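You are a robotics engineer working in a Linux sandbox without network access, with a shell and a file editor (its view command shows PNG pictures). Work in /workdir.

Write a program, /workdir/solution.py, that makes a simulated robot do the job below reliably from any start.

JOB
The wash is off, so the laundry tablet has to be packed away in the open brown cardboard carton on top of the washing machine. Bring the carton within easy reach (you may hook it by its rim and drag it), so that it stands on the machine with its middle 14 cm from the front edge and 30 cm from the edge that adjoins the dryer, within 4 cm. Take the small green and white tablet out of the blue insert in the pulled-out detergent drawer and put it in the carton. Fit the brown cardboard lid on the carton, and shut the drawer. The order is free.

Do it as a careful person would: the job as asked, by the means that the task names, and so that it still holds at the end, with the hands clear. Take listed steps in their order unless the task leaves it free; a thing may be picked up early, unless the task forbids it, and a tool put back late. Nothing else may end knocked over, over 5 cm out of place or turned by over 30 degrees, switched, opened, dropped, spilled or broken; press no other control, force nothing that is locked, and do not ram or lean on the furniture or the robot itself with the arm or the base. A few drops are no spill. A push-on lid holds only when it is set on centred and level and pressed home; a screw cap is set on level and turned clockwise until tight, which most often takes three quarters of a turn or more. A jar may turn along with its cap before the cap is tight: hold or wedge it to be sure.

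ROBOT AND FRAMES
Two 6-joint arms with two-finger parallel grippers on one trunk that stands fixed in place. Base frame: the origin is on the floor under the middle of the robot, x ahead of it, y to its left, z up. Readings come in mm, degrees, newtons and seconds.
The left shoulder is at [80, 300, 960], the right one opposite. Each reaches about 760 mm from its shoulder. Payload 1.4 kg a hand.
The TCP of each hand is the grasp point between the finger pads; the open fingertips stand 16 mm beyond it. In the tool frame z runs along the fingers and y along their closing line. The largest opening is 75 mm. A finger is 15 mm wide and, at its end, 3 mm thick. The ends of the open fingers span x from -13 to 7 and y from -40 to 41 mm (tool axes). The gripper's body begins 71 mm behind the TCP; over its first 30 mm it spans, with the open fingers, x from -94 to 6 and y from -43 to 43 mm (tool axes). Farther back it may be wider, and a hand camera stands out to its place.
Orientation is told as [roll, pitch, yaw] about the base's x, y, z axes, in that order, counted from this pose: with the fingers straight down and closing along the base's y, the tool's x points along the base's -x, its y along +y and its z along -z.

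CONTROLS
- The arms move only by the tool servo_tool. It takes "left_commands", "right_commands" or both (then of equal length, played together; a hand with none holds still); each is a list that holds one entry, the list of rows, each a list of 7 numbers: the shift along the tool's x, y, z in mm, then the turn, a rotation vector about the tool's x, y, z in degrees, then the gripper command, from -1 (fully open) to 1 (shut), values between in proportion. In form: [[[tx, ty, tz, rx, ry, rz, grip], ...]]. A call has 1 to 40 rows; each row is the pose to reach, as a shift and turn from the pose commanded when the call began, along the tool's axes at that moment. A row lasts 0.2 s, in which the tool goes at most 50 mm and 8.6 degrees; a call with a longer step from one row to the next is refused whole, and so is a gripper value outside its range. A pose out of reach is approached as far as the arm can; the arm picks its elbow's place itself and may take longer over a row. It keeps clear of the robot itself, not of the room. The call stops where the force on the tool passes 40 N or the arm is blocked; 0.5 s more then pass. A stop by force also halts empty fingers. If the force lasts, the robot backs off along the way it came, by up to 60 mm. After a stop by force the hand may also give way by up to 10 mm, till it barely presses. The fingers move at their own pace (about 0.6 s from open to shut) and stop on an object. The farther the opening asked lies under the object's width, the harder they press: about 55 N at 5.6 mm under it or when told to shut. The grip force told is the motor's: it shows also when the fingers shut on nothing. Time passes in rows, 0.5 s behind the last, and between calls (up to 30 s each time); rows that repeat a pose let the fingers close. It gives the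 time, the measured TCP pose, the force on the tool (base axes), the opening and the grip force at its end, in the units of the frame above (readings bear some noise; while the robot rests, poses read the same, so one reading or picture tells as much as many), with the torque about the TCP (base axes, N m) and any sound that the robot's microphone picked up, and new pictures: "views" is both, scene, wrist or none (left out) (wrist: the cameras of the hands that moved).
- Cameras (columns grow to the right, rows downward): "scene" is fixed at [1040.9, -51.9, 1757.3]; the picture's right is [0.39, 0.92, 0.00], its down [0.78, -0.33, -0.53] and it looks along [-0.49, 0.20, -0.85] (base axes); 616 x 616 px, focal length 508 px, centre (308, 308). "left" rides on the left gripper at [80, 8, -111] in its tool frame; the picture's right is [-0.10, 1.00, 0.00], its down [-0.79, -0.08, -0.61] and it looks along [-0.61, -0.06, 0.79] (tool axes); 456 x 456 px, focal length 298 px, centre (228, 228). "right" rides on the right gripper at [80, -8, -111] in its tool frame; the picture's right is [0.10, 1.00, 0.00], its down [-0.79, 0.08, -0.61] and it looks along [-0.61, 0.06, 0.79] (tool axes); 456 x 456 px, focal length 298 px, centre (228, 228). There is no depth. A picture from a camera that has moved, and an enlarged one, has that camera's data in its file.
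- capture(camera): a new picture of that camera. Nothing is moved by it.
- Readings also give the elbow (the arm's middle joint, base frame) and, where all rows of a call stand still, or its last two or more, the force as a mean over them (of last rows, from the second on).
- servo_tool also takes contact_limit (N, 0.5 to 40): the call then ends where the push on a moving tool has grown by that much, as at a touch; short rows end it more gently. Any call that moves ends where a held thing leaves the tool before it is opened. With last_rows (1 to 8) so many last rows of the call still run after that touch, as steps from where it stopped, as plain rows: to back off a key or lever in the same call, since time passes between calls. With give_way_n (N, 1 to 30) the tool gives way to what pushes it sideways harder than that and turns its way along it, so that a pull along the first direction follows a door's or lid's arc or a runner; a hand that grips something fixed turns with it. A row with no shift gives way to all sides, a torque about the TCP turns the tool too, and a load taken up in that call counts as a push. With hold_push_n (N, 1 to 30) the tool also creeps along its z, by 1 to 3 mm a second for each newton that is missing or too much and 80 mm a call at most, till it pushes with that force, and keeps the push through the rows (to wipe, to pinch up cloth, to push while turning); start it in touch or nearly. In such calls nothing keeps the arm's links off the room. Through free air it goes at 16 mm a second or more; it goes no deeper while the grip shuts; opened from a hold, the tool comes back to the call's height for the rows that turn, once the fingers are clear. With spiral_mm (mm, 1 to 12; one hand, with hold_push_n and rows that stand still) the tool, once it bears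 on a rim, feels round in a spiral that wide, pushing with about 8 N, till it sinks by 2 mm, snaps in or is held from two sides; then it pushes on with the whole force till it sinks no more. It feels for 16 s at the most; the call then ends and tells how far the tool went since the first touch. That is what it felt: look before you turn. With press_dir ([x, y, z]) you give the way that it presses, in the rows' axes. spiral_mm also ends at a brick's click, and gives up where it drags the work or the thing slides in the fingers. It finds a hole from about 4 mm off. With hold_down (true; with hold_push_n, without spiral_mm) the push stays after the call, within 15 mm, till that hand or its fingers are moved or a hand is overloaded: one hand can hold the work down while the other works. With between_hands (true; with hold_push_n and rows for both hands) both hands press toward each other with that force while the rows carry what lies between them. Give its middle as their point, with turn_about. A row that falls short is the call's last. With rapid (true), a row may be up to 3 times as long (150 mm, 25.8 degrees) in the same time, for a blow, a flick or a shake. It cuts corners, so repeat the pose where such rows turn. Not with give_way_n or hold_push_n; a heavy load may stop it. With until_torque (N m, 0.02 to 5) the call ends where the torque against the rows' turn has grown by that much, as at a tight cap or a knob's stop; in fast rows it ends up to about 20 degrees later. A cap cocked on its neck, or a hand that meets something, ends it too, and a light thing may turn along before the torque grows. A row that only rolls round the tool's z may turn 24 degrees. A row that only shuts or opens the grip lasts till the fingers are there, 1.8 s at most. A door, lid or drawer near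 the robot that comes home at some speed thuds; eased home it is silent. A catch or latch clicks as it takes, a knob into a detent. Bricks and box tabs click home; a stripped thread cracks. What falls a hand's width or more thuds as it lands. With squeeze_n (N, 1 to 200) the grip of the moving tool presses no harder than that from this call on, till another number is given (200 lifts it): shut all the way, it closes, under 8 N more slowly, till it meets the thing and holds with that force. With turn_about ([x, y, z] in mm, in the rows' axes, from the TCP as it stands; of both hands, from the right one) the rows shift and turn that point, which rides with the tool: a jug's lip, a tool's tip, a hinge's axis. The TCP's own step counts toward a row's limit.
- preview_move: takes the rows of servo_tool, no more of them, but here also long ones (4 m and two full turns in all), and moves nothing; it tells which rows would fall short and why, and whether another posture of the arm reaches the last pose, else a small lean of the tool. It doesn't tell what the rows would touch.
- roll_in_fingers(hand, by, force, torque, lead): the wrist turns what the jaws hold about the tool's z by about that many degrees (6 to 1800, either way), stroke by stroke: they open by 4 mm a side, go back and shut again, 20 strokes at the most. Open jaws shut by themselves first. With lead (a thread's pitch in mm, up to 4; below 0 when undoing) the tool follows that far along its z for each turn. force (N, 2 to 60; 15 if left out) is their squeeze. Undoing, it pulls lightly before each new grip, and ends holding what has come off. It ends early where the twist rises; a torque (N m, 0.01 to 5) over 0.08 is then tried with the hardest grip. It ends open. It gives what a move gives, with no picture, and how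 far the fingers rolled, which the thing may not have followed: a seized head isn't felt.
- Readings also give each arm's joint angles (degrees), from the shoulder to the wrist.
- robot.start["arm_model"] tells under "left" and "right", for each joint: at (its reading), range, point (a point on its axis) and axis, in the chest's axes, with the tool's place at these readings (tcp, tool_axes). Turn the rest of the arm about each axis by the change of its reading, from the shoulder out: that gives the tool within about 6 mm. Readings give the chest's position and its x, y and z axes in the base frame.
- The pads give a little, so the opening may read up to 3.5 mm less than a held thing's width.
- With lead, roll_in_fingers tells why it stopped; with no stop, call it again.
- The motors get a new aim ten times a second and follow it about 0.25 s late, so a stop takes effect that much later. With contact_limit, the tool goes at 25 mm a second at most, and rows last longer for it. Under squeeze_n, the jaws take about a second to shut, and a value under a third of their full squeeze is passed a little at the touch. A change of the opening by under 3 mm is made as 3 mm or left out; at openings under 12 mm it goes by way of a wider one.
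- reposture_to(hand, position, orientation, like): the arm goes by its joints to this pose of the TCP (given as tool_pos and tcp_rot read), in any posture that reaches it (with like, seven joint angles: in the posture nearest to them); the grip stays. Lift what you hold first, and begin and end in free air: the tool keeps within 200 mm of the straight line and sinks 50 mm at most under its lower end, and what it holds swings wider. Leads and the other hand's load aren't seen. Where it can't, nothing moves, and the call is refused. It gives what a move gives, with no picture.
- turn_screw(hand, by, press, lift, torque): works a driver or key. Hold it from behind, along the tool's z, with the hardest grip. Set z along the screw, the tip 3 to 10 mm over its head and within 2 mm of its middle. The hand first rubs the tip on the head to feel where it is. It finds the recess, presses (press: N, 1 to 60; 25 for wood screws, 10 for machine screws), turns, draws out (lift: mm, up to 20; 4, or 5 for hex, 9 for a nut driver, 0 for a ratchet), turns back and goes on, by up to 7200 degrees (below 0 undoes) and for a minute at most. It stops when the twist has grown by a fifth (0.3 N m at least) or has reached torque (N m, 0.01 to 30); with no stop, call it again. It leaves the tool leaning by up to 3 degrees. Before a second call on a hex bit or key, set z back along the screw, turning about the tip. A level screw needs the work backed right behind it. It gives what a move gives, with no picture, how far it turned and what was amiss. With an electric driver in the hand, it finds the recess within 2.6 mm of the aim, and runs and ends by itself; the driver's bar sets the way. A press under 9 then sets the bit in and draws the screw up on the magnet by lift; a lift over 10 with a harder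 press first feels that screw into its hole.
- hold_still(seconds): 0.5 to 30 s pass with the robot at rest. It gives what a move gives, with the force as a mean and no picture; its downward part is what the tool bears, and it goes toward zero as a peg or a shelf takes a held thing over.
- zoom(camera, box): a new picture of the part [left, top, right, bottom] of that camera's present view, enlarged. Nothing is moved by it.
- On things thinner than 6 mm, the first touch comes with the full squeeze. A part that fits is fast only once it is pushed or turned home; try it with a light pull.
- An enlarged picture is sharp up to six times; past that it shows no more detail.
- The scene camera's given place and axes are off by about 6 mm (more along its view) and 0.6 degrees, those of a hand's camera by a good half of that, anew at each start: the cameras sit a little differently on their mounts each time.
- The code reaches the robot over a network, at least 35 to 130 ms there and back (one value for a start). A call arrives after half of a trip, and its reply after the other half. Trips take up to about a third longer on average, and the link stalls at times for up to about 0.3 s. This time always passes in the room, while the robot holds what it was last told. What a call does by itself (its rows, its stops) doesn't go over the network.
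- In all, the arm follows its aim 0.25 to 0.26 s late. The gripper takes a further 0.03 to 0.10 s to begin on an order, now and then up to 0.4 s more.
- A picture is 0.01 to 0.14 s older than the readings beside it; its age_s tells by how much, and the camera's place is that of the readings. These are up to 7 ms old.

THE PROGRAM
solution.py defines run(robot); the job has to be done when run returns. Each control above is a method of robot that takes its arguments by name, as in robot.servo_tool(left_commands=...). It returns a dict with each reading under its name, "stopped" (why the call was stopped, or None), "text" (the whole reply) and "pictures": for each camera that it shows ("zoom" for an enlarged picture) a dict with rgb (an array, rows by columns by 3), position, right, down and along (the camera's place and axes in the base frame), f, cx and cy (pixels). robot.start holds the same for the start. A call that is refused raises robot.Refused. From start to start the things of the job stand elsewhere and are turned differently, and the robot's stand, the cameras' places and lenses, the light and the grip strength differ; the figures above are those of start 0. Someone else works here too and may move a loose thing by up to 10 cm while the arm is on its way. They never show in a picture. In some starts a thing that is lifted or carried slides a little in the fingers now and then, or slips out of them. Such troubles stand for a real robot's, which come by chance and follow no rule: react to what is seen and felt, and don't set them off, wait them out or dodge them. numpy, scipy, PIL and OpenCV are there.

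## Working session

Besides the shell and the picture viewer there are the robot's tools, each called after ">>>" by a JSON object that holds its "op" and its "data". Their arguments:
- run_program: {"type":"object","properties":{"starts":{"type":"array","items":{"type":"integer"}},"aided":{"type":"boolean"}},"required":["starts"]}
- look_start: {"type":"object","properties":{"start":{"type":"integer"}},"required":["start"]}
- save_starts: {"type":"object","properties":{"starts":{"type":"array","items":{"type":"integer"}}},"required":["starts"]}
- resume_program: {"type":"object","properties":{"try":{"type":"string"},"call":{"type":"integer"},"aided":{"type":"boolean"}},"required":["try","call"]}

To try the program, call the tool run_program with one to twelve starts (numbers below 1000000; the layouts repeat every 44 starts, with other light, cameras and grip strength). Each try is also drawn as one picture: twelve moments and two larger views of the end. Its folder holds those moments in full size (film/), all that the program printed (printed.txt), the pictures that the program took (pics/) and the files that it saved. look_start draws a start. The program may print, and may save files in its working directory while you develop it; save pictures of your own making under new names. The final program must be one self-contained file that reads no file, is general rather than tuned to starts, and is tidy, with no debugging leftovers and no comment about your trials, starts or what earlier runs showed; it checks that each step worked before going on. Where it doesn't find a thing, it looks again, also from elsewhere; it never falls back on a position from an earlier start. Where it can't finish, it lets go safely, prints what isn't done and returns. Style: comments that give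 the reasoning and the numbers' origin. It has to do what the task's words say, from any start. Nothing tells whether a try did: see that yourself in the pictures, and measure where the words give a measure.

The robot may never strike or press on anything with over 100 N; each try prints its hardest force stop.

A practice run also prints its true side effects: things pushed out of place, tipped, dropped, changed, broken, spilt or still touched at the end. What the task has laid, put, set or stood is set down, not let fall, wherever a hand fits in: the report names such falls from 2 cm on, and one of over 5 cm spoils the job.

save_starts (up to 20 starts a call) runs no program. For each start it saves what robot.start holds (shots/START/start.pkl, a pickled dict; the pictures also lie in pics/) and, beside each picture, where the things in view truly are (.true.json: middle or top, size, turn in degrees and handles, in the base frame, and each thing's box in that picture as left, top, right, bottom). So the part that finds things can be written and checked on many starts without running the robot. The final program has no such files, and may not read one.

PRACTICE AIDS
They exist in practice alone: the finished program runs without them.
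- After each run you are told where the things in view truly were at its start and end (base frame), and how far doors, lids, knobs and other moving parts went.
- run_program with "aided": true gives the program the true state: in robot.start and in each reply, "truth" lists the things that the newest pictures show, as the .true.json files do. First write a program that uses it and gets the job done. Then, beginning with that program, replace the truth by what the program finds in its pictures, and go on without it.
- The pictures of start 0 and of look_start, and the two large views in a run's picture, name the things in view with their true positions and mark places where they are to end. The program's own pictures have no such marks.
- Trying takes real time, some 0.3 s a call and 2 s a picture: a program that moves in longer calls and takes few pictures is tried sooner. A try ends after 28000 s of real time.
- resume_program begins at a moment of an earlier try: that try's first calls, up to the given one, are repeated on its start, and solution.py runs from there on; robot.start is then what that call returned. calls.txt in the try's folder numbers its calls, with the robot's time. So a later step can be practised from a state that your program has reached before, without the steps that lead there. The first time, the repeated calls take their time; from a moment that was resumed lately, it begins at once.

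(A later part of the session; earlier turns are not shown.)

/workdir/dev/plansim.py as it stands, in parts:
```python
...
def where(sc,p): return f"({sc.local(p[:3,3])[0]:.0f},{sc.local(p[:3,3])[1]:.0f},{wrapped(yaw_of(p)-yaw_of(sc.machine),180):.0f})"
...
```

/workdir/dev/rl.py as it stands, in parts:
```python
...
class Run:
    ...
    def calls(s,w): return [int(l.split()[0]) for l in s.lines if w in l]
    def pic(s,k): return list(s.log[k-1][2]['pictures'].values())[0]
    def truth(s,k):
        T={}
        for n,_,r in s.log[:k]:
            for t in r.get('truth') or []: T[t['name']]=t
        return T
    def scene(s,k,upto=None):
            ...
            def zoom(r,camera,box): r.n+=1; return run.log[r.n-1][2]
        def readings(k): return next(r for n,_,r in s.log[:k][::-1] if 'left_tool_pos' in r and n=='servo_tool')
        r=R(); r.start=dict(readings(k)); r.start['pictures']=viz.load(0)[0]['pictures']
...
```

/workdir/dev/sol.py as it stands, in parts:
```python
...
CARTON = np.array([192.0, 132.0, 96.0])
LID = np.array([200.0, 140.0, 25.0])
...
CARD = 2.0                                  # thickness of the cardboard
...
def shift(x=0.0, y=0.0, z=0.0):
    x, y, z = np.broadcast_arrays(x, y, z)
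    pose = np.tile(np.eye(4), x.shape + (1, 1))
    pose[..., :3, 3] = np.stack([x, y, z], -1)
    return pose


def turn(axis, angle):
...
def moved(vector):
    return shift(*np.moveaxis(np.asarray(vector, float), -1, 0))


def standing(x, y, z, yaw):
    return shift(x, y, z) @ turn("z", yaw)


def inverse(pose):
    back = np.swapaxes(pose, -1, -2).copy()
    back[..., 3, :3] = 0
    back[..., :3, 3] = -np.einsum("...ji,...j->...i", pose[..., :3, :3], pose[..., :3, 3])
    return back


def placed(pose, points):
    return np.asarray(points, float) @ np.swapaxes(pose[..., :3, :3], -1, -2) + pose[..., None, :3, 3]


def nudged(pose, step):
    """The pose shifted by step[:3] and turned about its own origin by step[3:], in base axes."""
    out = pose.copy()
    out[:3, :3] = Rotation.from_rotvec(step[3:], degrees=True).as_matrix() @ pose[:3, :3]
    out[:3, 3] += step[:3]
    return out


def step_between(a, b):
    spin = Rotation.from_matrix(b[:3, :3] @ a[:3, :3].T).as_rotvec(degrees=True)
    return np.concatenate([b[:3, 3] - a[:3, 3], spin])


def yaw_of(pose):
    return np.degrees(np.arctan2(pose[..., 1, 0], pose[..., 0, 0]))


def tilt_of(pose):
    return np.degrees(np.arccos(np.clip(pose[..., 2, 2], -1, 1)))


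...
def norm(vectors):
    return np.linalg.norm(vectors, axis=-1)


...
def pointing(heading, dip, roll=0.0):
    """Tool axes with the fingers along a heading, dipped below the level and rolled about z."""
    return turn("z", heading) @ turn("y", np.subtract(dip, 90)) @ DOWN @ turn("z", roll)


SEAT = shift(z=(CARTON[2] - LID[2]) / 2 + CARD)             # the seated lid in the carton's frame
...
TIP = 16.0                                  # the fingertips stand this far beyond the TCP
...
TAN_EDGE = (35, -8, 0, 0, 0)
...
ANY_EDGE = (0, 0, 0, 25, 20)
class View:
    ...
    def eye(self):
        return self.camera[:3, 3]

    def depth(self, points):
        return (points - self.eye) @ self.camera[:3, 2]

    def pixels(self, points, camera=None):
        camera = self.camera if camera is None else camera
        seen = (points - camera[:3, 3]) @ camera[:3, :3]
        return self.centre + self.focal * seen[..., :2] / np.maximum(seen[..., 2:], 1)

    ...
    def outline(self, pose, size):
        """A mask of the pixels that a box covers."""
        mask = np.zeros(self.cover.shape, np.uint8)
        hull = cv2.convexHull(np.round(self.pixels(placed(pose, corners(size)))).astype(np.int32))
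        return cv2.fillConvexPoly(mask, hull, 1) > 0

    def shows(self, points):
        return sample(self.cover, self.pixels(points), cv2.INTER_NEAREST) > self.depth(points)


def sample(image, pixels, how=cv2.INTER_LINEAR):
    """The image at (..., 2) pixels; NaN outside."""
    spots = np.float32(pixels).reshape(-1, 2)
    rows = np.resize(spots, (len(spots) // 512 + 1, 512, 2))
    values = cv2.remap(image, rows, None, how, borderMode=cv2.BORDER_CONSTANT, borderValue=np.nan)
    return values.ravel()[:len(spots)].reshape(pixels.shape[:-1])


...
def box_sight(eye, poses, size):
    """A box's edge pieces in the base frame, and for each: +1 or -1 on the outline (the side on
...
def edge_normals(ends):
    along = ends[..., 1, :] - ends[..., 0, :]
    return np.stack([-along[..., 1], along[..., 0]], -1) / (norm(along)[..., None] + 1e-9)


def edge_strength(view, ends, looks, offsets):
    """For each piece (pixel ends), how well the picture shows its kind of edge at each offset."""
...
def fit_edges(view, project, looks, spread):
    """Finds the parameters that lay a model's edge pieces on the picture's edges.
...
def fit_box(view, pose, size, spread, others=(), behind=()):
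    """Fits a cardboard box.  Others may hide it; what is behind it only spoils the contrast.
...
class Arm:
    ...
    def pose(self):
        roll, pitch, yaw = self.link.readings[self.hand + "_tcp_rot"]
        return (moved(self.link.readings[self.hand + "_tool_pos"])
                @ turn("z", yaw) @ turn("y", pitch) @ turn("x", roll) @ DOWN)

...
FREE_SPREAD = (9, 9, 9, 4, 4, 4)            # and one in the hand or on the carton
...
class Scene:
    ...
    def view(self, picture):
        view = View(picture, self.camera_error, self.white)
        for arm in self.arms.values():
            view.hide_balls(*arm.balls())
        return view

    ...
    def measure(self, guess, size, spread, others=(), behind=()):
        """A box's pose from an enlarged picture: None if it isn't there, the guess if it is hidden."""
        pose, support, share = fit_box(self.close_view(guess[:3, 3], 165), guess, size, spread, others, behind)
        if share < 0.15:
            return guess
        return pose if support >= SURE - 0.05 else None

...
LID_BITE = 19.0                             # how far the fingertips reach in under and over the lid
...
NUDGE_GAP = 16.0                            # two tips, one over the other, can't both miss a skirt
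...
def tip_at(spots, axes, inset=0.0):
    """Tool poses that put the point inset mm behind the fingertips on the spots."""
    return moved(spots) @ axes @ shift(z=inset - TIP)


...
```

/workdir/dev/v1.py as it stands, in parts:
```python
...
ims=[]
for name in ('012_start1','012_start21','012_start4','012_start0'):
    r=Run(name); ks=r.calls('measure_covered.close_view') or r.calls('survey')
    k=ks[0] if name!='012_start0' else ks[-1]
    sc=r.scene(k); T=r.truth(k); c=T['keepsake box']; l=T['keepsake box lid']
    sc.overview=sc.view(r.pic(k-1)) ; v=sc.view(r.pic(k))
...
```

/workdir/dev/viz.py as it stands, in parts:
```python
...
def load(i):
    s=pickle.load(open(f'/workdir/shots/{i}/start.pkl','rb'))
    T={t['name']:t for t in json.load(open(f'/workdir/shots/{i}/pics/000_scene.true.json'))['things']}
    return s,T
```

View /tmp/p.png

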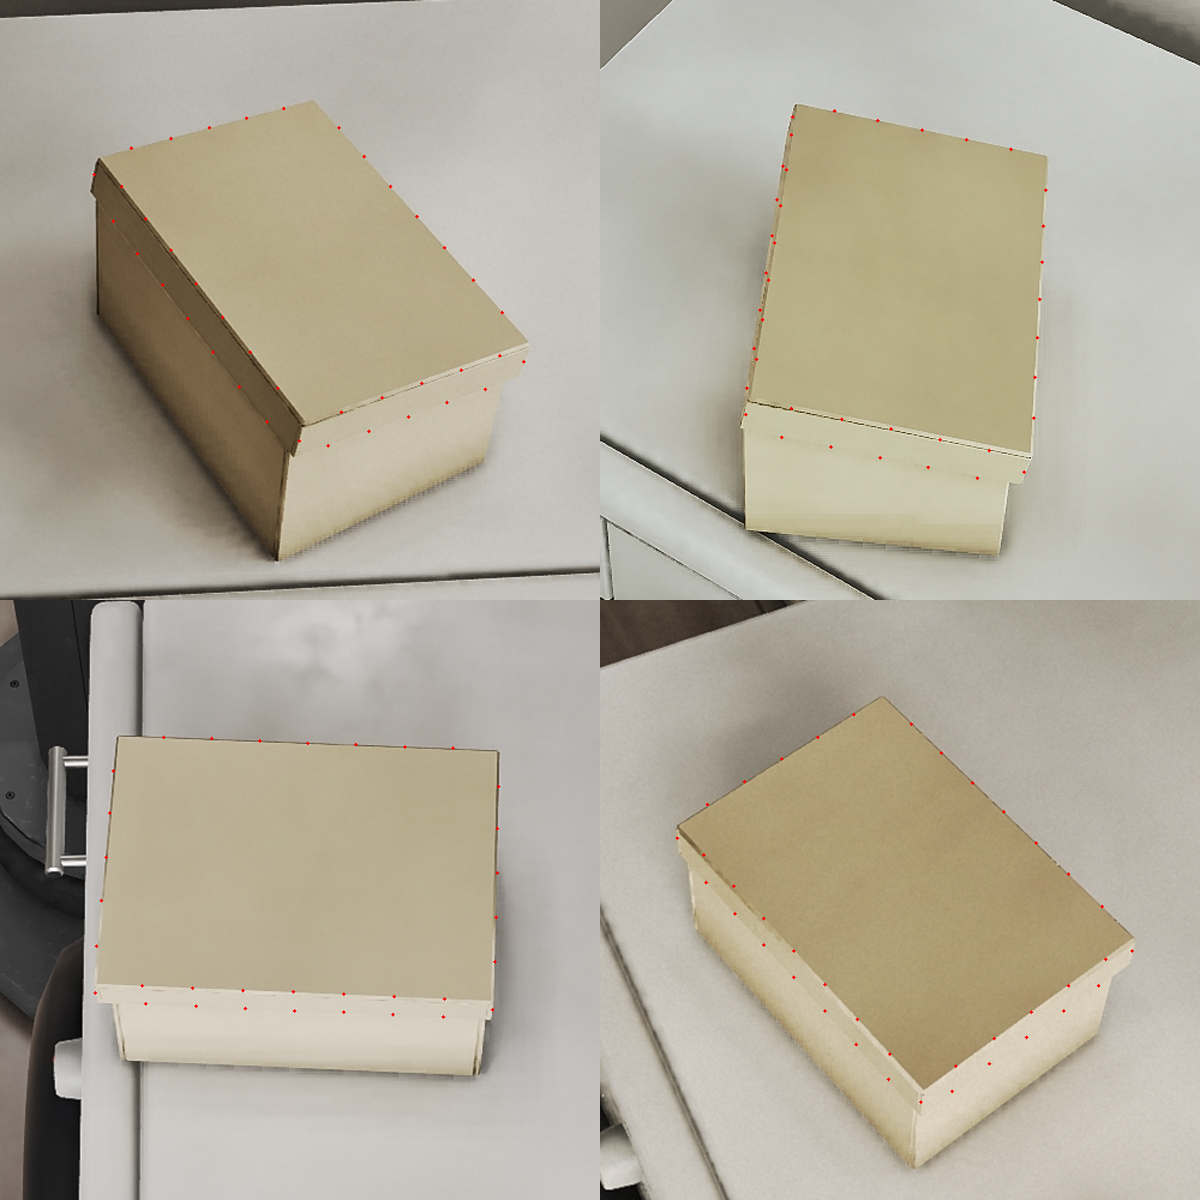

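```bash
cd /workdir/dev && cat > toy.py <<'E'
"my own toy model of lid, carton and a soft two-finger hand, to compare ways of seating the lid"
import mujoco,sys
from sol import *
np.set_printoptions(linewidth=200,suppress=True,precision=1)
def tray(size,t,sign,mass,mu):
    x,y,z=size/2000; t=t/1000; g=[((0,0,sign*(z-t/2)),(x,y,t/2))]
    for s in(-1,1): g+=[((s*(x-t/2),0,-sign*t/2),(t/2,y,z-t/2)),((0,s*(y-t/2),-sign*t/2),(x-t,t/2,z-t/2))]
    V=sum(np.prod(s) for _,s in g)
    return ''.join(f'<geom type="box" pos="{p[0]} {p[1]} {p[2]}" size="{s[0]} {s[1]} {s[2]}" mass="{mass*np.prod(s)/V}" friction="{mu} .005 .0001"/>' for p,s in g)
class Toy:
    def __init__(s,rng,t=None):
        s.rng=rng; t=t or rng.choice([2.5,3.0]); s.t=t; mu=s.mu=rng.uniform(.4,.9); ml=rng.uniform(.025,.06); mp=rng.uniform(1,1.5)
        fing=''.join(f'''<body><joint name="f{k}" type="slide" axis="0 {k} 0" damping="60" armature=".2"/>
          <geom type="box" pos="0 {k*.0015} -.014" size=".0075 .0015 .03" mass=".03" friction="{mp} .02 .001" condim="4" contype="2" conaffinity="1"/></body>''' for k in(1,-1))
        s.m=mujoco.MjModel.from_xml_string(f'''<mujoco><option timestep=".001" cone="elliptic" impratio="10" integrator="implicitfast"/>
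        <default><geom solref=".005 1" solimp=".95 .99 .001"/></default><worldbody>
        <geom type="plane" size="1 1 1" pos="0 0 -.048" friction="{mu*rng.uniform(.5,1.2)} .005 .0001"/>
        <body><freejoint/>{tray(CARTON,t,-1,ml*rng.uniform(1.6,2.6)+.02,mu)}</body>
        <body pos="0 0 .3"><freejoint/>{tray(LID,t,1,ml,mu)}</body>
        <body name="h" pos="0 0 .5" gravcomp="1"><freejoint/><inertial pos="0 0 0" mass="1" diaginertia=".01 .01 .01"/>{fing}</body></worldbody>
        <equality><joint joint1="f1" joint2="f-1" solref=".003 1"/></equality>
        <actuator><position joint="f1" kp="10000" forcerange="-44 44"/></actuator></mujoco>''')
        s.d=mujoco.MjData(s.m); s.aim=shift(z=500); s.k=rng.uniform(400,800); s.gap=25
    def get(s,i):
        q=s.d.qpos[7*i:7*i+7]; p=moved(q[:3]*1000); p[:3,:3]=Rotation.from_quat(q[[4,5,6,3]]).as_matrix(); return p
    def set(s,i,p):
        s.d.qpos[7*i:7*i+7]=np.append(p[:3,3]/1000,Rotation.from_matrix(p[:3,:3]).as_quat()[[3,0,1,2]]); s.d.qvel[6*i:6*i+6]=0
    def hand(s,p,gap): s.set(2,p); s.aim=p; s.d.qpos[21:23]=gap/2000; s.d.ctrl[0]=gap/2000
    def grip(s,gap,T=.4): s.d.ctrl[0]=gap/2000; s.go(s.aim,T)
    def go(s,goal,T=None):
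        st=step_between(s.aim,goal); T=T or max(norm(st[:3])/50,norm(st[3:])/15,.1); n=int(T/.005); a=s.aim; d=s.d
        q0=np.zeros(4); mujoco.mju_mat2Quat(q0,a[:3,:3].flatten()); e=np.zeros(3); q=np.zeros(4); w=a[:3,:3].T@np.radians(st[3:])
        for i in range(n+30):
            f=min((i+1)/n,1); q[:]=q0; mujoco.mju_quatIntegrate(q,w,f); mujoco.mju_subQuat(e,q,d.qpos[17:21])
            d.qfrc_applied[12:15]=s.k*((a[:3,3]+f*st[:3])/1000-d.qpos[14:17])-45*d.qvel[12:15]+[0,0,.59]
            d.qfrc_applied[15:18]=12*e-.6*d.qvel[15:18]
            mujoco.mj_step(s.m,d,5)
        s.aim=goal
    def away(s): s.hand(shift(z=500),30); s.go(s.aim,.25)
    def rel(s): return inverse(s.get(0))@s.get(1)
    def seated(s): r=s.rel(); return r[2,3]<SEAT[2,3]+3 and tilt_of(r)<1.5
    def state(s):
        r=s.rel(); c=s.get(0); return f"xy{r[:2,3]} z{r[2,3]-SEAT[2,3]:.0f} n{np.degrees(r[:2,2])} yaw{yaw_of(r):.1f} C{c[:2,3]} {yaw_of(c):.0f} t{tilt_of(c):.0f}"
    def noise(s,p,xyz,ang): return nudged(p,s.rng.normal(size=6)*[*np.broadcast_to(xyz,3),*np.broadcast_to(ang,3)])
    def push(s,spot,inward,length,rise=0,aside=0,dip=10):
        h=np.degrees(np.arctan2(inward[1],inward[0]))+aside
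        on=s.noise(tip_at(spot,pointing(h,dip,90)),4,2); s.hand(moved(-18*inward)@on,NUDGE_GAP)
        s.go(on); s.go(moved(length*(inward+[0,0,rise]))@on); s.go(moved(-25*inward)@s.aim,.3); s.away()
def leaning(out,side,rise,lean,lift,over,beyond):
    corner=(out+side)*CARTON/2+[0,0,LID[2]/2-CARD]
    sl=np.degrees(np.arctan(out*rise/(CARTON-over)+side*lean/CARTON))
    return SEAT@moved(corner+[0,0,lift])@turn('y',sl[0])@turn('x',-sl[1])@moved(over*out+beyond*side-corner)
def held_method(seed,long_edge,rise=18,lift=3,draw=8,more=6,over=28,beyond=12,lean=24,err=1,last=-2,verbose=False):
    rng=np.random.default_rng(seed); T=Toy(rng)
    out,side=(np.eye(3)[1],np.eye(3)[0]) if long_edge else (np.eye(3)[0],np.eye(3)[1])
    along=rng.uniform(-.7,.7)*(LID@side/2-14)
    g=moved(out*LID/2+side*along)@pointing(np.degrees(np.arctan2(-out[1],-out[0])),0,90)@shift(z=LID_BITE-TIP)
    E=T.noise(np.eye(4),err*np.array([2.5,2.5,3]),err*np.array([1.3,1.3,1.2]))
    def tool(l): return T.noise(l@E@g,err*1.2,err*.4)
    p=tool(leaning(out,side,rise,lean,30,over,beyond)); T.set(1,p@inverse(g)); T.hand(p,25); T.grip(0,.1)
    for a in ((rise,lean,lift,over,beyond),(rise,lean,lift,over,-draw),(rise,0,last,over,-draw-more)):
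        T.go(tool(leaning(out,side,*a)))
        if verbose: print('  ',T.state())
    T.grip(75); T.go(shift(z=-5)@T.aim); T.go(moved(40*out)@T.aim); T.away()
    return T,out,side
def nudge(T,out,along=0,extra=10,rise=.2,aside=0):
    c,l=T.get(0),T.get(1); inward=-c[:3,:3]@out; across=np.cross([0,0,1],out)
    spot=placed(l,[(out+along*across)*LID/2])[0]
    T.push(spot,inward,max((c[:3,3]-l[:3,3])@inward,0)+extra,rise,aside)
if __name__=='__main__':
    import time; t0=time.time()
    for le in (1,0):
        for seed in range(10):
            T,out,side=held_method(seed,le); a=T.state(); nudge(T,out)
            print(le,f"t{T.t} mu{T.mu:.1f}",a,'->',T.seated() or T.state())
    print(time.time()-t0)
E
OMP_NUM_THREADS=1 python3 toy.py
```

```text
1 t3.0 mu0.5 xy[-0.5 23.8] z9 n[-0.  11.4] yaw0.0 C[-10.4  -0.9] 1 t0 -> True
1 t2.5 mu0.9 xy[-0.8 27.7] z9 n[ 0.  12.1] yaw-0.4 C[-7.9  1.2] 1 t0 -> True
1 t3.0 mu0.5 xy[-0.5 25. ] z9 n[ 0.  11.6] yaw-0.4 C[-7.2  1.5] 1 t0 -> True
1 t3.0 mu0.5 xy[-0.2 35.5] z8 n[ 0.  12.9] yaw-0.3 C[-9.6  0.5] 1 t0 -> True
1 t3.0 mu0.7 xy[-0.2 28.1] z9 n[ 0. 12.] yaw-0.6 C[-13.8   0.1] 2 t0 -> True
1 t3.0 mu0.8 xy[-0.3 33.1] z8 n[-0.  12.7] yaw1.0 C[-7.2 -1.6] 1 t0 -> True
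1 t2.5 mu0.6 xy[-0.2 30.5] z8 n[ 0.  12.6] yaw-1.0 C[-7.6 -0.6] 1 t0 -> True
1 t3.0 mu0.8 xy[-1.  23.3] z9 n[ 0.  11.4] yaw-0.0 C[-7.8 -0.4] 1 t0 -> True
1 t3.0 mu0.9 xy[-0.3 32. ] z8 n[-0.  12.5] yaw1.1 C[-4.7 -0.3] 1 t0 -> True
1 t2.5 mu0.5 xy[ 1.8 24.1] z16 n[ 3.  10.6] yaw2.8 C[-8.7 -1.6] 1 t0 -> True
0 t3.0 mu0.5 xy[25.8 -1. ] z10 n[7.5 0. ] yaw0.0 C[ -0.5 -11.3] -1 t0 -> True
0 t2.5 mu0.9 xy[28.8 -1.3] z10 n[7.8 0. ] yaw0.1 C[-0.2 -6.1] -1 t0 -> True
0 t3.0 mu0.5 xy[30.9 -1. ] z10 n[7.7 0. ] yaw0.0 C[ 0.4 -9.5] -2 t0 -> True
0 t3.0 mu0.5 xy[27.8 -0.2] z10 n[ 7.6 -0. ] yaw-0.6 C[-0.1 -1.8] -1 t0 -> True
0 t3.0 mu0.7 xy[22.7 -0.3] z10 n[7.4 0. ] yaw0.0 C[ 0.6 -8.5] -0 t0 -> True
0 t3.0 mu0.8 xy[27.3 -1. ] z10 n[7.6 0. ] yaw0.0 C[ 1.  -2.5] 0 t0 -> True
0 t2.5 mu0.6 xy[28.9 -1.4] z10 n[7.8 0. ] yaw0.0 C[-0.2 -5.8] -2 t0 -> True
0 t3.0 mu0.8 xy[24.1 -0.9] z10 n[7.4 0. ] yaw0.1 C[ 0.1 -6. ] -2 t0 -> True
0 t3.0 mu0.9 xy[29.5 -0.8] z10 n[ 7.7 -0. ] yaw-0.0 C[ 0.3 -1.4] -0 t0 -> True
0 t2.5 mu0.5 xy[25.4 -1.2] z10 n[7.6 0. ] yaw0.2 C[  0.4 -11.1] 1 t0 -> True
5.017322301864624
```

```bash
cd /workdir/dev && cat > toy2.py <<'E'
from toy import *
from multiprocessing import Pool
def one(a):
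    seed,le,kw=a
    T,out,side=held_method(seed,le,**kw); r=T.rel(); st=abs(r[:3,2]@side)<.02
    for k in range(3):
        nudge(T,out)
        if T.seated(): return st,k,norm(T.get(0)[:2,3])
    return st,9,0
if __name__=='__main__':
  with Pool(2) as p:
    for kw in eval(sys.argv[1]):
        s=''
        for le in (1,0):
            R=np.array(p.map(one,[(i,le,kw) for i in range(60)]))
            s+=f" | le{le} straddle {R[:,0].mean():.2f} first {(R[:,1]==0).mean():.2f} any {(R[:,1]<9).mean():.2f} move {np.median(R[:,2]):.0f}"
        print(kw,s,flush=True)
E
OMP_NUM_THREADS=1 python3 toy2.py "[dict(err=1.5,**k) for k in [{},dict(rise=22),dict(rise=12),dict(rise=12,lift=8),dict(rise=12,lift=12,last=4),dict(rise=6,lift=12,last=4),dict(rise=0,lift=15,last=6),dict(rise=0,lift=8,last=0),dict(last=-7),dict(more=12),dict(draw=14),dict(lift=8),dict(lean=18),dict(lean=30),dict(beyond=16,draw=12,more=10,last=-6)]]"
```

```text
{'err': 1.5}  | le1 straddle 0.77 first 0.87 any 0.88 move 13 | le0 straddle 0.80 first 0.83 any 0.83 move 12
{'err': 1.5, 'rise': 22}  | le1 straddle 0.87 first 0.87 any 0.90 move 14 | le0 straddle 0.82 first 0.82 any 0.82 move 12
{'err': 1.5, 'rise': 12}  | le1 straddle 0.80 first 0.92 any 0.93 move 12 | le0 straddle 0.77 first 0.80 any 0.88 move 12
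{'err': 1.5, 'rise': 12, 'lift': 8}  | le1 straddle 0.82 first 0.90 any 0.92 move 12 | le0 straddle 0.90 first 0.93 any 0.93 move 12
{'err': 1.5, 'rise': 12, 'lift': 12, 'last': 4}  | le1 straddle 0.83 first 0.92 any 0.92 move 13 | le0 straddle 0.93 first 0.95 any 0.95 move 12
{'err': 1.5, 'rise': 6, 'lift': 12, 'last': 4}  | le1 straddle 0.83 first 0.93 any 0.93 move 12 | le0 straddle 0.88 first 0.90 any 0.92 move 12
{'err': 1.5, 'rise': 0, 'lift': 15, 'last': 6}  | le1 straddle 0.52 first 0.58 any 0.60 move 9 | le0 straddle 0.58 first 0.63 any 0.67 move 10
{'err': 1.5, 'rise': 0, 'lift': 8, 'last': 0}  | le1 straddle 0.68 first 0.83 any 0.87 move 10 | le0 straddle 0.73 first 0.77 any 0.87 move 11
{'err': 1.5, 'last': -7}  | le1 straddle 0.78 first 0.85 any 0.87 move 12 | le0 straddle 0.78 first 0.82 any 0.83 move 12
{'err': 1.5, 'more': 12}  | le1 straddle 0.83 first 0.88 any 0.90 move 16 | le0 straddle 0.82 first 0.87 any 0.87 move 14
{'err': 1.5, 'draw': 14}  | le1 straddle 0.87 first 0.92 any 0.92 move 18 | le0 straddle 0.92 first 0.92 any 0.92 move 16
{'err': 1.5, 'lift': 8}  | le1 straddle 0.90 first 0.93 any 0.97 move 14 | le0 straddle 0.88 first 0.87 any 0.88 move 12
{'err': 1.5, 'lean': 18}  | le1 straddle 0.70 first 0.80 any 0.82 move 12 | le0 straddle 0.70 first 0.75 any 0.75 move 11
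{'err': 1.5, 'lean': 30}  | le1 straddle 0.78 first 0.88 any 0.90 move 13 | le0 straddle 0.78 first 0.83 any 0.83 move 12
{'err': 1.5, 'beyond': 16, 'draw': 12, 'more': 10, 'last': -6}  | le1 straddle 0.88 first 0.88 any 0.92 move 17 | le0 straddle 0.88 first 0.90 any 0.90 move 16
```

```bash
cd /workdir/dev && OMP_NUM_THREADS=1 python3 toy2.py "[dict(dict(err=1.5,rise=14,lift=10,lean=27,draw=14,more=10,last=2,beyond=14),**k) for k in [{},dict(rise=9),dict(rise=19),dict(lift=14),dict(lift=7),dict(last=-3),dict(last=6),dict(draw=20),dict(draw=8,more=16),dict(lean=22),dict(over=34),dict(beyond=18),dict(err=1),dict(err=2)]]"
cat > toy3.py <<'E'
from toy import *
kw=dict(err=2,rise=14,lift=10,lean=27,draw=14,more=10,last=2,beyond=14)
for le in (1,0):
    for i in range(60):
        T,out,side=held_method(i,le,**kw); a=T.state(); nudge(T,out)
        if not T.seated(): print(le,i,a,'->',T.state())
E
OMP_NUM_THREADS=1 python3 toy3.py
```

```text
{'err': 1.5, 'rise': 14, 'lift': 10, 'lean': 27, 'draw': 14, 'more': 10, 'last': 2, 'beyond': 14}  | le1 straddle 0.90 first 0.93 any 0.93 move 19 | le0 straddle 0.93 first 0.95 any 0.95 move 18
{'err': 1.5, 'rise': 9, 'lift': 10, 'lean': 27, 'draw': 14, 'more': 10, 'last': 2, 'beyond': 14}  | le1 straddle 0.88 first 0.93 any 0.97 move 19 | le0 straddle 0.92 first 0.97 any 0.97 move 17
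{'err': 1.5, 'rise': 19, 'lift': 10, 'lean': 27, 'draw': 14, 'more': 10, 'last': 2, 'beyond': 14}  | le1 straddle 0.83 first 0.93 any 0.93 move 20 | le0 straddle 0.87 first 0.92 any 0.92 move 18
{'err': 1.5, 'rise': 14, 'lift': 14, 'lean': 27, 'draw': 14, 'more': 10, 'last': 2, 'beyond': 14}  | le1 straddle 0.78 first 0.87 any 0.87 move 19 | le0 straddle 0.77 first 0.78 any 0.78 move 17
{'err': 1.5, 'rise': 14, 'lift': 7, 'lean': 27, 'draw': 14, 'more': 10, 'last': 2, 'beyond': 14}  | le1 straddle 0.92 first 0.97 any 0.97 move 20 | le0 straddle 0.95 first 0.97 any 0.97 move 18
{'err': 1.5, 'rise': 14, 'lift': 10, 'lean': 27, 'draw': 14, 'more': 10, 'last': -3, 'beyond': 14}  | le1 straddle 0.90 first 0.92 any 0.93 move 19 | le0 straddle 0.93 first 0.95 any 0.95 move 17
{'err': 1.5, 'rise': 14, 'lift': 10, 'lean': 27, 'draw': 14, 'more': 10, 'last': 6, 'beyond': 14}  | le1 straddle 0.88 first 0.93 any 0.93 move 20 | le0 straddle 0.92 first 0.95 any 0.95 move 18
{'err': 1.5, 'rise': 14, 'lift': 10, 'lean': 27, 'draw': 20, 'more': 10, 'last': 2, 'beyond': 14}  | le1 straddle 0.87 first 0.93 any 0.93 move 24 | le0 straddle 0.90 first 0.93 any 0.93 move 23
{'err': 1.5, 'rise': 14, 'lift': 10, 'lean': 27, 'draw': 8, 'more': 16, 'last': 2, 'beyond': 14}  | le1 straddle 0.93 first 0.95 any 0.98 move 19 | le0 straddle 0.95 first 0.97 any 0.97 move 17
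{'err': 1.5, 'rise': 14, 'lift': 10, 'lean': 22, 'draw': 14, 'more': 10, 'last': 2, 'beyond': 14}  | le1 straddle 0.92 first 0.95 any 0.95 move 19 | le0 straddle 0.93 first 0.95 any 0.95 move 18
{'err': 1.5, 'rise': 14, 'lift': 10, 'lean': 27, 'draw': 14, 'more': 10, 'last': 2, 'beyond': 14, 'over': 34}  | le1 straddle 0.92 first 0.92 any 0.95 move 20 | le0 straddle 0.92 first 0.93 any 0.93 move 17
{'err': 1.5, 'rise': 14, 'lift': 10, 'lean': 27, 'draw': 14, 'more': 10, 'last': 2, 'beyond': 18}  | le1 straddle 0.88 first 0.92 any 0.93 move 19 | le0 straddle 0.93 first 0.95 any 0.95 move 18
{'err': 1, 'rise': 14, 'lift': 10, 'lean': 27, 'draw': 14, 'more': 10, 'last': 2, 'beyond': 14}  | le1 straddle 0.98 first 1.00 any 1.00 move 19 | le0 straddle 0.98 first 1.00 any 1.00 move 18
{'err': 2, 'rise': 14, 'lift': 10, 'lean': 27, 'draw': 14, 'more': 10, 'last': 2, 'beyond': 14}  | le1 straddle 0.72 first 0.77 any 0.78 move 19 | le0 straddle 0.82 first 0.82 any 0.83 move 16
1 9 xy[ 4.4 23.6] z18 n[ 4.1 10.8] yaw5.8 C[-19.3  -4.3] 2 t0 -> xy[-0.1  3.4] z11 n[-0.   9.9] yaw0.9 C[-20.  -20.8] 3 t0
1 11 xy[-1. 91.] z-28 n[-0.1 40. ] yaw0.1 C[-12.3   1.4] 1 t0 -> xy[-1.2 70. ] z-18 n[ 0.  50.5] yaw-0.0 C[-10.2 -47.1] 2 t0
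1 14 xy[-12.1  25.3] z19 n[-7.2 10.8] yaw6.5 C[-5.5 -1.3] 1 t0 -> xy[-15.5   0.6] z11 n[-7.2 -0. ] yaw0.3 C[ -6.1 -10.1] 3 t0
1 17 xy[ 3.3 30.9] z19 n[ 6.6 11.7] yaw-2.9 C[-24.4  -2.3] -1 t0 -> xy[ 4.8 -1. ] z12 n[6.7 0. ] yaw0.0 C[-24.4 -18. ] -2 t0
1 21 xy[-3.1 35.2] z16 n[-4.6 13.9] yaw-4.7 C[-15.6   2. ] 3 t0 -> xy[-3.1 34.2] z16 n[-4.6 13.8] yaw-4.6 C[-13.2 -41.1] 4 t0
1 25 xy[ 5.2 35.8] z19 n[ 6.6 13. ] yaw1.0 C[-13.3  -0.2] -1 t0 -> xy[ 3.5 -1. ] z12 n[6.6 0. ] yaw0.0 C[-14.4 -15.5] -1 t0
1 27 xy[5.6 9.2] z29 n[ -8.2 -12.2] yaw1.0 C[-29.8  80.3] 2 t83 -> xy[ -4.6 120.7] z-28 n[-3.8 39.8] yaw5.4 C[-28.5 -11.5] 7 t0
1 29 xy[-5.3 26.8] z19 n[-5.6 12.7] yaw-5.0 C[-10.2   0.1] 2 t0 -> xy[-5.2 25.2] z19 n[-5.4 12.4] yaw-5.1 C[ -9.4 -32.9] 3 t0
1 31 xy[-19.6  26.2] z19 n[-7.3 11.3] yaw2.9 C[-0.  0.] 0 t0 -> xy[-22.3  -1. ] z10 n[-7.4  0. ] yaw-0.0 C[  0.2 -18.5] 0 t0
1 33 xy[ 1.7 26.2] z20 n[ 6.6 11.4] yaw-1.8 C[-9.5  1.1] -1 t0 -> xy[ 3.2 -0.8] z12 n[6.6 0. ] yaw0.0 C[-9.9 -8.4] -0 t0
1 39 xy[ 4.3 28.1] z19 n[ 6.7 11.4] yaw-2.9 C[-14.4   2.7] 1 t0 -> xy[4.2 5.4] z21 n[6.6 8.8] yaw-2.3 C[-13.9  -9.4] 1 t0
1 46 xy[ 4.3 31.5] z19 n[ 6.7 11.6] yaw-3.7 C[-15.5   0.5] 2 t0 -> xy[5.8 0.2] z12 n[ 6.7 -0. ] yaw-0.1 C[-14.7 -14.5] 2 t0
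1 49 xy[ 5.3 15. ] z19 n[ 4.8 11.2] yaw5.1 C[-18.9   1.4] -0 t0 -> xy[ 5.3 14.4] z19 n[ 4.9 11.2] yaw5.0 C[-19.8 -21.5] -1 t0
1 54 xy[-15.1  27.7] z19 n[-7.1 12.1] yaw-0.4 C[-0.6  0. ] 0 t0 -> xy[-12.5  -1.4] z11 n[-7.1  0. ] yaw-0.0 C[  0.2 -14.5] 2 t0
0 11 xy[30.8 -2.7] z20 n[ 3.3 -2.6] yaw3.2 C[  0.2 -20.7] -5 t0 -> xy[5.  1.3] z11 n[ 6.8 -0. ] yaw-0.1 C[ -0.1 -20.5] -5 t0
0 14 xy[ 34.6 -22.9] z18 n[  8.3 -10.6] yaw8.1 C[-0.3 -3.3] -1 t0 -> xy[ -1.4 -11.8] z10 n[ -0.  -10.5] yaw-0.0 C[-15.7  -1.4] -1 t0
0 17 xy[26.2  7.7] z20 n[7.5 9.8] yaw-1.8 C[ -2.2 -24.9] -4 t0 -> xy[-1.   5.7] z11 n[-0.   9.8] yaw0.0 C[-12.5 -24.2] -5 t0
0 22 xy[30.   6.6] z20 n[ 7.5 10. ] yaw1.6 C[  1.8 -15. ] -3 t0 -> xy[-0.9  9.6] z11 n[-0.  10.1] yaw0.0 C[-11.5 -14.8] -3 t0
0 24 xy[56.4  5.7] z18 n[ 9.1 10.1] yaw2.2 C[  1.9 -15. ] 1 t0 -> xy[-1.5 10.3] z11 n[-0.  10.4] yaw0.0 C[ -8.2 -15.3] 0 t0
0 26 xy[52.9  7.4] z18 n[ 8.6 10.1] yaw3.0 C[  0.8 -14.2] -2 t0 -> xy[-0.6 12.7] z11 n[ 0.  10.4] yaw-0.1 C[  0.8 -14.3] -2 t0
0 29 xy[29.8 -3.3] z23 n[ 0. -0.] yaw-4.1 C[ -3.9 -14.5] -2 t0 -> xy[-7.1 -2.9] z23 n[-0.  0.] yaw-4.1 C[ -4.1 -14.5] -2 t0
0 31 xy[ 33. -29.] z17 n[  7.9 -11.7] yaw2.5 C[ 0. -0.] -0 t0 -> xy[ -1.  -26.3] z9 n[ -0.  -11.7] yaw-0.0 C[-3.8  0.5] -0 t0
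0 32 xy[17.7  3.3] z22 n[7.1 9.7] yaw0.5 C[ -0.4 -15.5] -2 t0 -> xy[-1.   4.6] z11 n[-0.   9.7] yaw0.0 C[ -9.1 -15.7] -2 t0
0 44 xy[30.8 -8.6] z20 n[ 7.7 -9.9] yaw1.3 C[ -0.8 -16.5] -0 t0 -> xy[-1.  -7.8] z11 n[ -0. -10.] yaw-0.0 C[ -9.2 -16.2] 0 t0
0 49 xy[30.3  7.1] z20 n[ 7.7 10.2] yaw1.1 C[  1.2 -24.1] -1 t0 -> xy[-1.4  8.9] z11 n[ 0.  10.3] yaw-0.0 C[ -6.  -24.2] -0 t0
```

```bash
cd /workdir/dev && cat > v2.py <<'E'
from rl import *
import collections
out=collections.defaultdict(list)
for name in ('012_start0','012_start1','012_start21','012_start4','012_start5'):
    r=Run(name); ks=r.calls('measure_apart.measure.close_view')
    sc=r.scene(ks[0]); 
    for k in ks[1::2][:5]:
        sc.link.readings=next(x for n,_,x in r.log[:k][::-1] if n=='servo_tool')
        T=r.truth(k); c=T['keepsake box']; l=T['keepsake box lid']; v=sc.view(r.pic(k))
        C=standing(*c['centre'],c['yaw']); L=standing(*l['centre'][:2],862.5,l['yaw'])
        L,s,_=fit_box(v,L,LID,(5,5,.01,.01,.01,2),[(C,CARTON)])
        F,_,_=fit_box(v,L,LID,FREE_SPREAD,[(C,CARTON)])
        e,side,cr=box_sight(v.eye,L,LID); loc=placed(inverse(L),e); z=loc[...,2].mean(1)
        px=v.pixels(e); off=np.arange(-8,8,.25); mm=v.depth(L[:3,3])/v.focal
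        cen=v.pixels(L[:3,3]+[0,0,12]); sg=np.sign(((cen-px.mean(1))*edge_normals(px)).sum(1))
        st=edge_strength(v,px,np.where((side==0)[:,None],ANY_EDGE,side[:,None]*np.array(TAN_EDGE)),off)
        pk=off[st.argmax(1)]*sg*mm; ok=(st.max(1)>.4)&(np.abs(pk)<3)
        f=lambda m:(np.median(pk[m&ok]) if (m&ok).any() else np.nan)
        row=[f((side!=0)&(z>12)),f((side!=0)&(z<-12)),f(cr&(z>12)),mm]
        print(name,k,np.array(row),'free',step_between(L,F).round(1),'flat',(L[:2,3]-l['centre'][:2]).round(1))
E
OMP_NUM_THREADS=1 python3 v2.py
```

```text
012_start0 9 [0.13 0.67 1.6  0.53] free [-2.8  2.4 -3.8 -0.6  0.4  0.4] flat [0.2 0. ]
012_start0 24 [0.   0.4  1.73 0.53] free [-3.5  3.  -4.6 -0.6  0.4  0.4] flat [0.2 0. ]
012_start0 47 [0.   0.53 1.73 0.53] free [-3.5  3.1 -4.7 -0.6  0.4  0.4] flat [ 0.2 -0.1]
012_start0 64 [0.   0.53 1.73 0.53] free [-3.3  2.9 -4.4 -0.6  0.4  0.5] flat [ 0.2 -0. ]
012_start0 85 [0.   0.4  1.6  0.53] free [-3.2  2.6 -3.9 -0.5  0.4  0.5] flat [-0.   0.6]
012_start1 9 [0.   0.53 1.4  0.53] free [-0.2  6.  -5.2 -0.4  0.3  0.1] flat [-1.4 -0.5]
012_start1 18 [0.07 0.67 1.73 0.53] free [-0.1  4.7 -3.9 -0.6  0.3 -0. ] flat [-1.4 -0.5]
012_start1 35 [0.   0.53 1.8  0.53] free [ 0.2  4.2 -3.3 -0.7  0.4  0.1] flat [-1.5 -0.6]
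012_start1 57 [0.   0.4  1.87 0.53] free [-0.4  2.3 -2.1  0.1 -0.6 -0.3] flat [-1.5 -0.7]
012_start1 79 [0.   0.4  1.87 0.53] free [-0.4  2.3 -2.1  0.  -0.6 -0.3] flat [-1.5 -0.6]
012_start21 9 [ 0.    0.4  -0.94  0.54] free [-1.8  0.4 -2.2  0.1  0.2 -0. ] flat [-1.2  2. ]
012_start21 27 [ 0.     nan -0.53  0.53] free [-2.9  0.6 -3.2  0.3  0.5 -0.1] flat [-0.7  1.7]
012_start21 48 [ 0.     nan -0.4   0.53] free [-2.7  0.5 -3.   0.3  0.5 -0.1] flat [-0.6  1.7]
012_start21 72 [ 0.     nan -0.4   0.53] free [-3.   0.6 -3.3  0.2  0.5 -0.1] flat [-0.6  1.8]
012_start21 81 [-0.13  0.27 -0.53  0.53] free [ 1.6 -0.3  1.8 -0.7  0.3  0.1] flat [0.1 2.4]
012_start4 9 [ 0.    0.27 -0.13  0.53] free [-0.5  0.1 -0.7  0.2  0.  -0.1] flat [0.7 0.2]
012_start4 27 [0.13 0.4  1.33 0.53] free [-1.6  0.6 -2.2 -0.1  0.1  0. ] flat [0.4 0.4]
012_start4 37 [0.13 0.47 1.33 0.53] free [-1.4  0.5 -2.  -0.1  0.   0. ] flat [0.4 0.4]
012_start4 46 [0.13 0.4  1.33 0.53] free [-1.6  0.6 -2.2 -0.1  0.1  0. ] flat [0.4 0.4]
012_start4 55 [0.2  0.4  1.33 0.53] free [-1.6  0.6 -2.3 -0.1  0.1  0. ] flat [0.5 0.4]
012_start5 9 [0.   0.13 1.53 0.53] free [ 0.5 -0.8 -0.2  0.9  0.4 -0.1] flat [-0.1 -0.8]
012_start5 26 [0.2  0.13 1.54 0.53] free [ 0.4 -1.8 -2.8  1.1 -1.3  0.3] flat [-0.4 -0.5]
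012_start5 43 [0.13 0.2  1.6  0.53] free [ 0.8 -2.8 -5.2  0.5 -2.   0.5] flat [-0.5  0.5]
012_start5 58 [0.   0.13 1.47 0.53] free [ 0.4 -1.8 -3.3  0.5 -1.5  0.3] flat [-0.6  0.3]
012_start5 84 [0.   0.2  1.47 0.53] free [ 0.4 -1.7 -3.2  0.6 -1.5  0.3] flat [-0.6  0.3]
```

```bash
cd /workdir/dev && cat > mkset.py <<'E'
from rl import *
D=[]
for name in ('012_start0','012_start1','012_start21','012_start4','012_start5','014_start1'):
    r=Run(name); ks=r.calls('put_lid_on.measure.close'); kc=r.calls('measure_covered.close_view'); kc=kc[:1]+kc[-1:]+r.calls('nudge_lid.close_view')[:2]
    sc=(r if name[2]=='2' else Run('012_start1')).scene(20)
    for k in ks+kc:
        sc.link.readings=next(x for n,_,x in r.log[:k][::-1] if n=='servo_tool')
        T=r.truth(k); c=T['keepsake box']; l=T['keepsake box lid']; v=sc.view(r.pic(k))
        C=standing(*c['centre'],c['yaw']); L=standing(*l['centre'],l['yaw'])
        best=max((fit_box(v,L@turn('z',a)@turn('x',l['tilt'])@turn('z',-a),LID,(3,3,3,3,3,2),behind=[(C,CARTON)]) for a in range(0,360,30)),key=lambda f:f[1])
        G=best[0].copy(); G[:3,3]=l['centre']
        D.append((name,k,v,C,G,l['tilt'],l['yaw']))
pickle.dump(D,open('/tmp/lidset.pkl','wb')); print(len(D))
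E
OMP_NUM_THREADS=1 python3 mkset.py; cat > v3.py <<'E'
from rl import *
D=pickle.load(open('/tmp/lidset.pkl','rb'))
def refit(view,pose,size,behind,mode):
    ends, side, crease = box_sight(view.eye, pose, size)
    mask=np.zeros(view.cover.shape,np.float32)
    for b in behind: mask[view.outline(*b)]=1
    ov=sample(cv2.dilate(mask,np.ones((7,7))),view.pixels(ends.mean(1)))>0
    looks = np.where(((side == 0) | ov)[:, None], ANY_EDGE, side[:, None] * np.array(TAN_EDGE))
    level = np.abs((ends[:, 1] - ends[:, 0]) @ pose[:3, 2]) < 1
    used=((side!=0)|(crease&level&(mode[0]>=0)))&view.shows(ends).all(1)
    if mode[2]: used&=~(ov&(side!=0))
    local=placed(inverse(pose),ends)
    edge=np.abs(local[...,:2]).min(1,keepdims=True)>size[:2]/2-.1
    local[...,:2]-=edge*np.sign(local[...,:2])*(crease&level)[:,None,None]*mode[0]
    local[...,2]+=mode[1]*(local[...,2].mean(1,keepdims=True)<-12)
    step,sup=fit_edges(view,lambda x:view.pixels(placed(nudged(pose,x),local[used])),looks[used],(9,9,9,4,4,4))
    return nudged(pose,step),sup.mean()
modes=[(0,0,0),(-1,.6,0),(1.8,.6,0),(1.2,.6,0),(1.8,.6,1)]
R=[]
for name,k,v,C,G,t,y in D:
    row=[]
    for m in modes:
        P,s=refit(v,G,LID,[(C,CARTON)],m); e=P[:3,3]-G[:3,3]; ray=G[:3,3]-v.eye; ray/=norm(ray)
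        row.append((e@ray,tilt_of(P)-t,s))
    R.append(row); print(name[9:],k,f"z{G[2,3]:.0f} t{t}",' | '.join(f"{a:5.1f} {b:4.1f} {c:.2f}" for a,b,c in row))
R=np.array(R); print(R.mean(0).T,'\n',R.std(0).T)
E
OMP_NUM_THREADS=1 python3 v3.py
```

```text
28
0 97 z885 t13   8.8 -0.7 0.99 |   2.7 -0.2 1.00 |   2.9 -0.3 1.00 |   1.5 -0.1 1.00 |   2.9 -0.3 1.00
0 101 z1010 t12   1.7 -2.2 0.95 |   9.6 -0.3 0.91 |   2.3  1.1 0.97 |   2.0 -0.0 0.97 |   2.4  1.1 0.96
0 116 z936 t0   3.4  1.4 0.85 |  21.3  6.0 0.99 |   3.2  0.3 0.87 |   2.9  0.4 0.87 |   1.8  0.2 1.00
0 129 z936 t0   3.4  1.4 0.86 |  19.6  6.0 0.98 |   3.4  0.3 0.86 |   3.1  0.3 0.87 |   2.1  0.2 1.00
1 126 z883 t10  11.9  0.3 0.99 |   7.0  0.3 0.99 |   7.7  0.1 0.99 |   6.7  0.3 0.99 |   7.7  0.1 0.99
1 133 z997 t16   6.6  0.5 1.00 |   5.4  0.2 1.00 |   5.9  0.0 1.00 |   4.8  0.1 1.00 |  -2.8 -0.5 0.99
1 152 z947 t10   6.5  0.5 0.93 |   5.2 -0.1 0.91 |   5.6 -0.2 0.92 |   6.6 -0.0 0.93 |   3.2 -0.0 1.00
1 438 z946 t10   5.5  1.0 0.90 |   5.1  0.4 0.87 |   6.2  0.3 0.90 |   6.1  0.5 0.92 |   2.6  0.6 1.00
21 127 z894 t14   4.6  0.1 0.98 |   2.3 -0.1 0.98 |   3.6  0.0 0.95 |   2.2 -0.1 0.96 |   3.6  0.0 0.95
21 132 z1002 t14  10.8  0.3 0.99 |   3.2 -0.1 0.99 |   2.2 -0.2 0.99 |   4.5 -0.0 1.00 |   1.8 -0.7 1.00
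21 145 z947 t10  12.5  0.7 0.87 |   9.0 -0.2 0.83 |   4.9 -0.7 0.86 |   7.5 -0.2 0.87 |   2.7 -0.3 1.00
21 222 z936 t0   5.9  0.8 0.85 |   5.2  1.9 0.80 |   5.3  1.5 0.84 |   5.4  1.3 0.84 |   5.3  1.5 1.00
4 154 z881 t9   0.5  0.1 0.97 |  -0.5 -0.3 1.00 |  -1.6 -0.4 0.94 |  -1.4 -0.5 0.94 |  -1.6 -0.4 0.94
4 161 z993 t18  -0.9 -2.9 0.89 |   1.4 -0.4 0.86 |  -0.9 -1.0 0.85 |  -0.4 -1.6 0.87 |  -2.8 -1.4 0.96
4 208 z881 t9  -0.1 -0.4 0.98 |  -0.2 -0.5 1.00 |  -1.2 -0.6 0.97 |   0.1 -0.4 0.98 |  -1.2 -0.6 0.97
4 213 z994 t18  -2.5 -3.9 0.94 |  -0.2 -1.1 0.92 |   0.7 -0.6 0.91 | -13.2 -3.1 0.92 |  -3.2 -2.0 0.94
4 232 z947 t10  -0.1 -2.0 0.79 |   4.1 -7.6 1.00 |  -0.0 -0.3 0.80 |  -0.2 -0.9 0.81 |  -0.1 -0.3 1.00
4 346 z936 t0  -1.5  1.5 0.85 |  -1.1  0.6 0.82 |  -1.0  0.3 0.84 |  -1.2  0.7 0.86 |  -1.2  0.3 0.99
5 160 z876 t7   0.4  0.5 0.99 |   3.2 -0.5 1.00 |   4.2 -0.8 1.00 |   3.0 -0.5 1.00 |   4.2 -0.8 1.00
5 164 z994 t19   2.6  1.3 1.00 |   0.3  0.2 1.00 |   0.2  0.1 1.00 |   0.6  0.5 1.00 |  -1.1 -0.2 1.00
5 186 z936 t0   3.6  0.4 0.94 |   4.3  0.5 0.95 |   4.5  0.5 0.95 |   3.9  0.4 0.95 |   4.3  0.5 1.00
5 198 z936 t0   0.2  0.4 0.97 |   1.5  0.2 0.98 |   2.2  0.3 0.98 |   1.0  0.1 0.98 |   1.2  0.3 1.00
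1 16 z882 t10  11.0  0.2 0.99 |   6.2  0.2 0.99 |   7.2 -0.0 0.98 |   6.0  0.2 0.99 |   7.2 -0.0 0.98
1 21 z1001 t2   7.4  0.3 1.00 |   5.6 -0.1 1.00 |   5.9 -0.4 1.00 |   5.0 -0.2 1.00 |   1.3  0.0 1.00
1 28 z952 t16   6.3 -1.3 0.98 |   2.1 -0.5 1.00 |   1.1 -0.0 1.00 |   1.6 -0.4 1.00 |   4.8 -0.5 1.00
1 490 z936 t0   7.5  1.2 0.94 |   5.7  0.5 0.92 |   6.4  0.6 0.94 |   7.9  1.0 0.94 |   3.7  1.2 1.00
1 34 z952 t16   8.7 -1.4 0.92 |  18.4 -2.4 0.91 |   0.8 -0.2 0.95 |   1.6 -0.5 0.96 |   6.3 -0.8 0.90
1 36 z956 t11  12.3 -1.2 0.97 |   7.3 -0.5 0.98 |   7.0 -0.1 0.97 |   8.9 -0.7 0.99 |   4.3 -0.7 1.00
[[ 4.89  5.48  3.17  2.72  2.13]
 [-0.11  0.08 -0.02 -0.12 -0.13]
 [ 0.94  0.95  0.94  0.94  0.98]] 
 [[4.42 5.67 2.77 4.16 2.95]
 [1.33 2.26 0.53 0.81 0.72]
 [0.06 0.06 0.06 0.06 0.02]]
```

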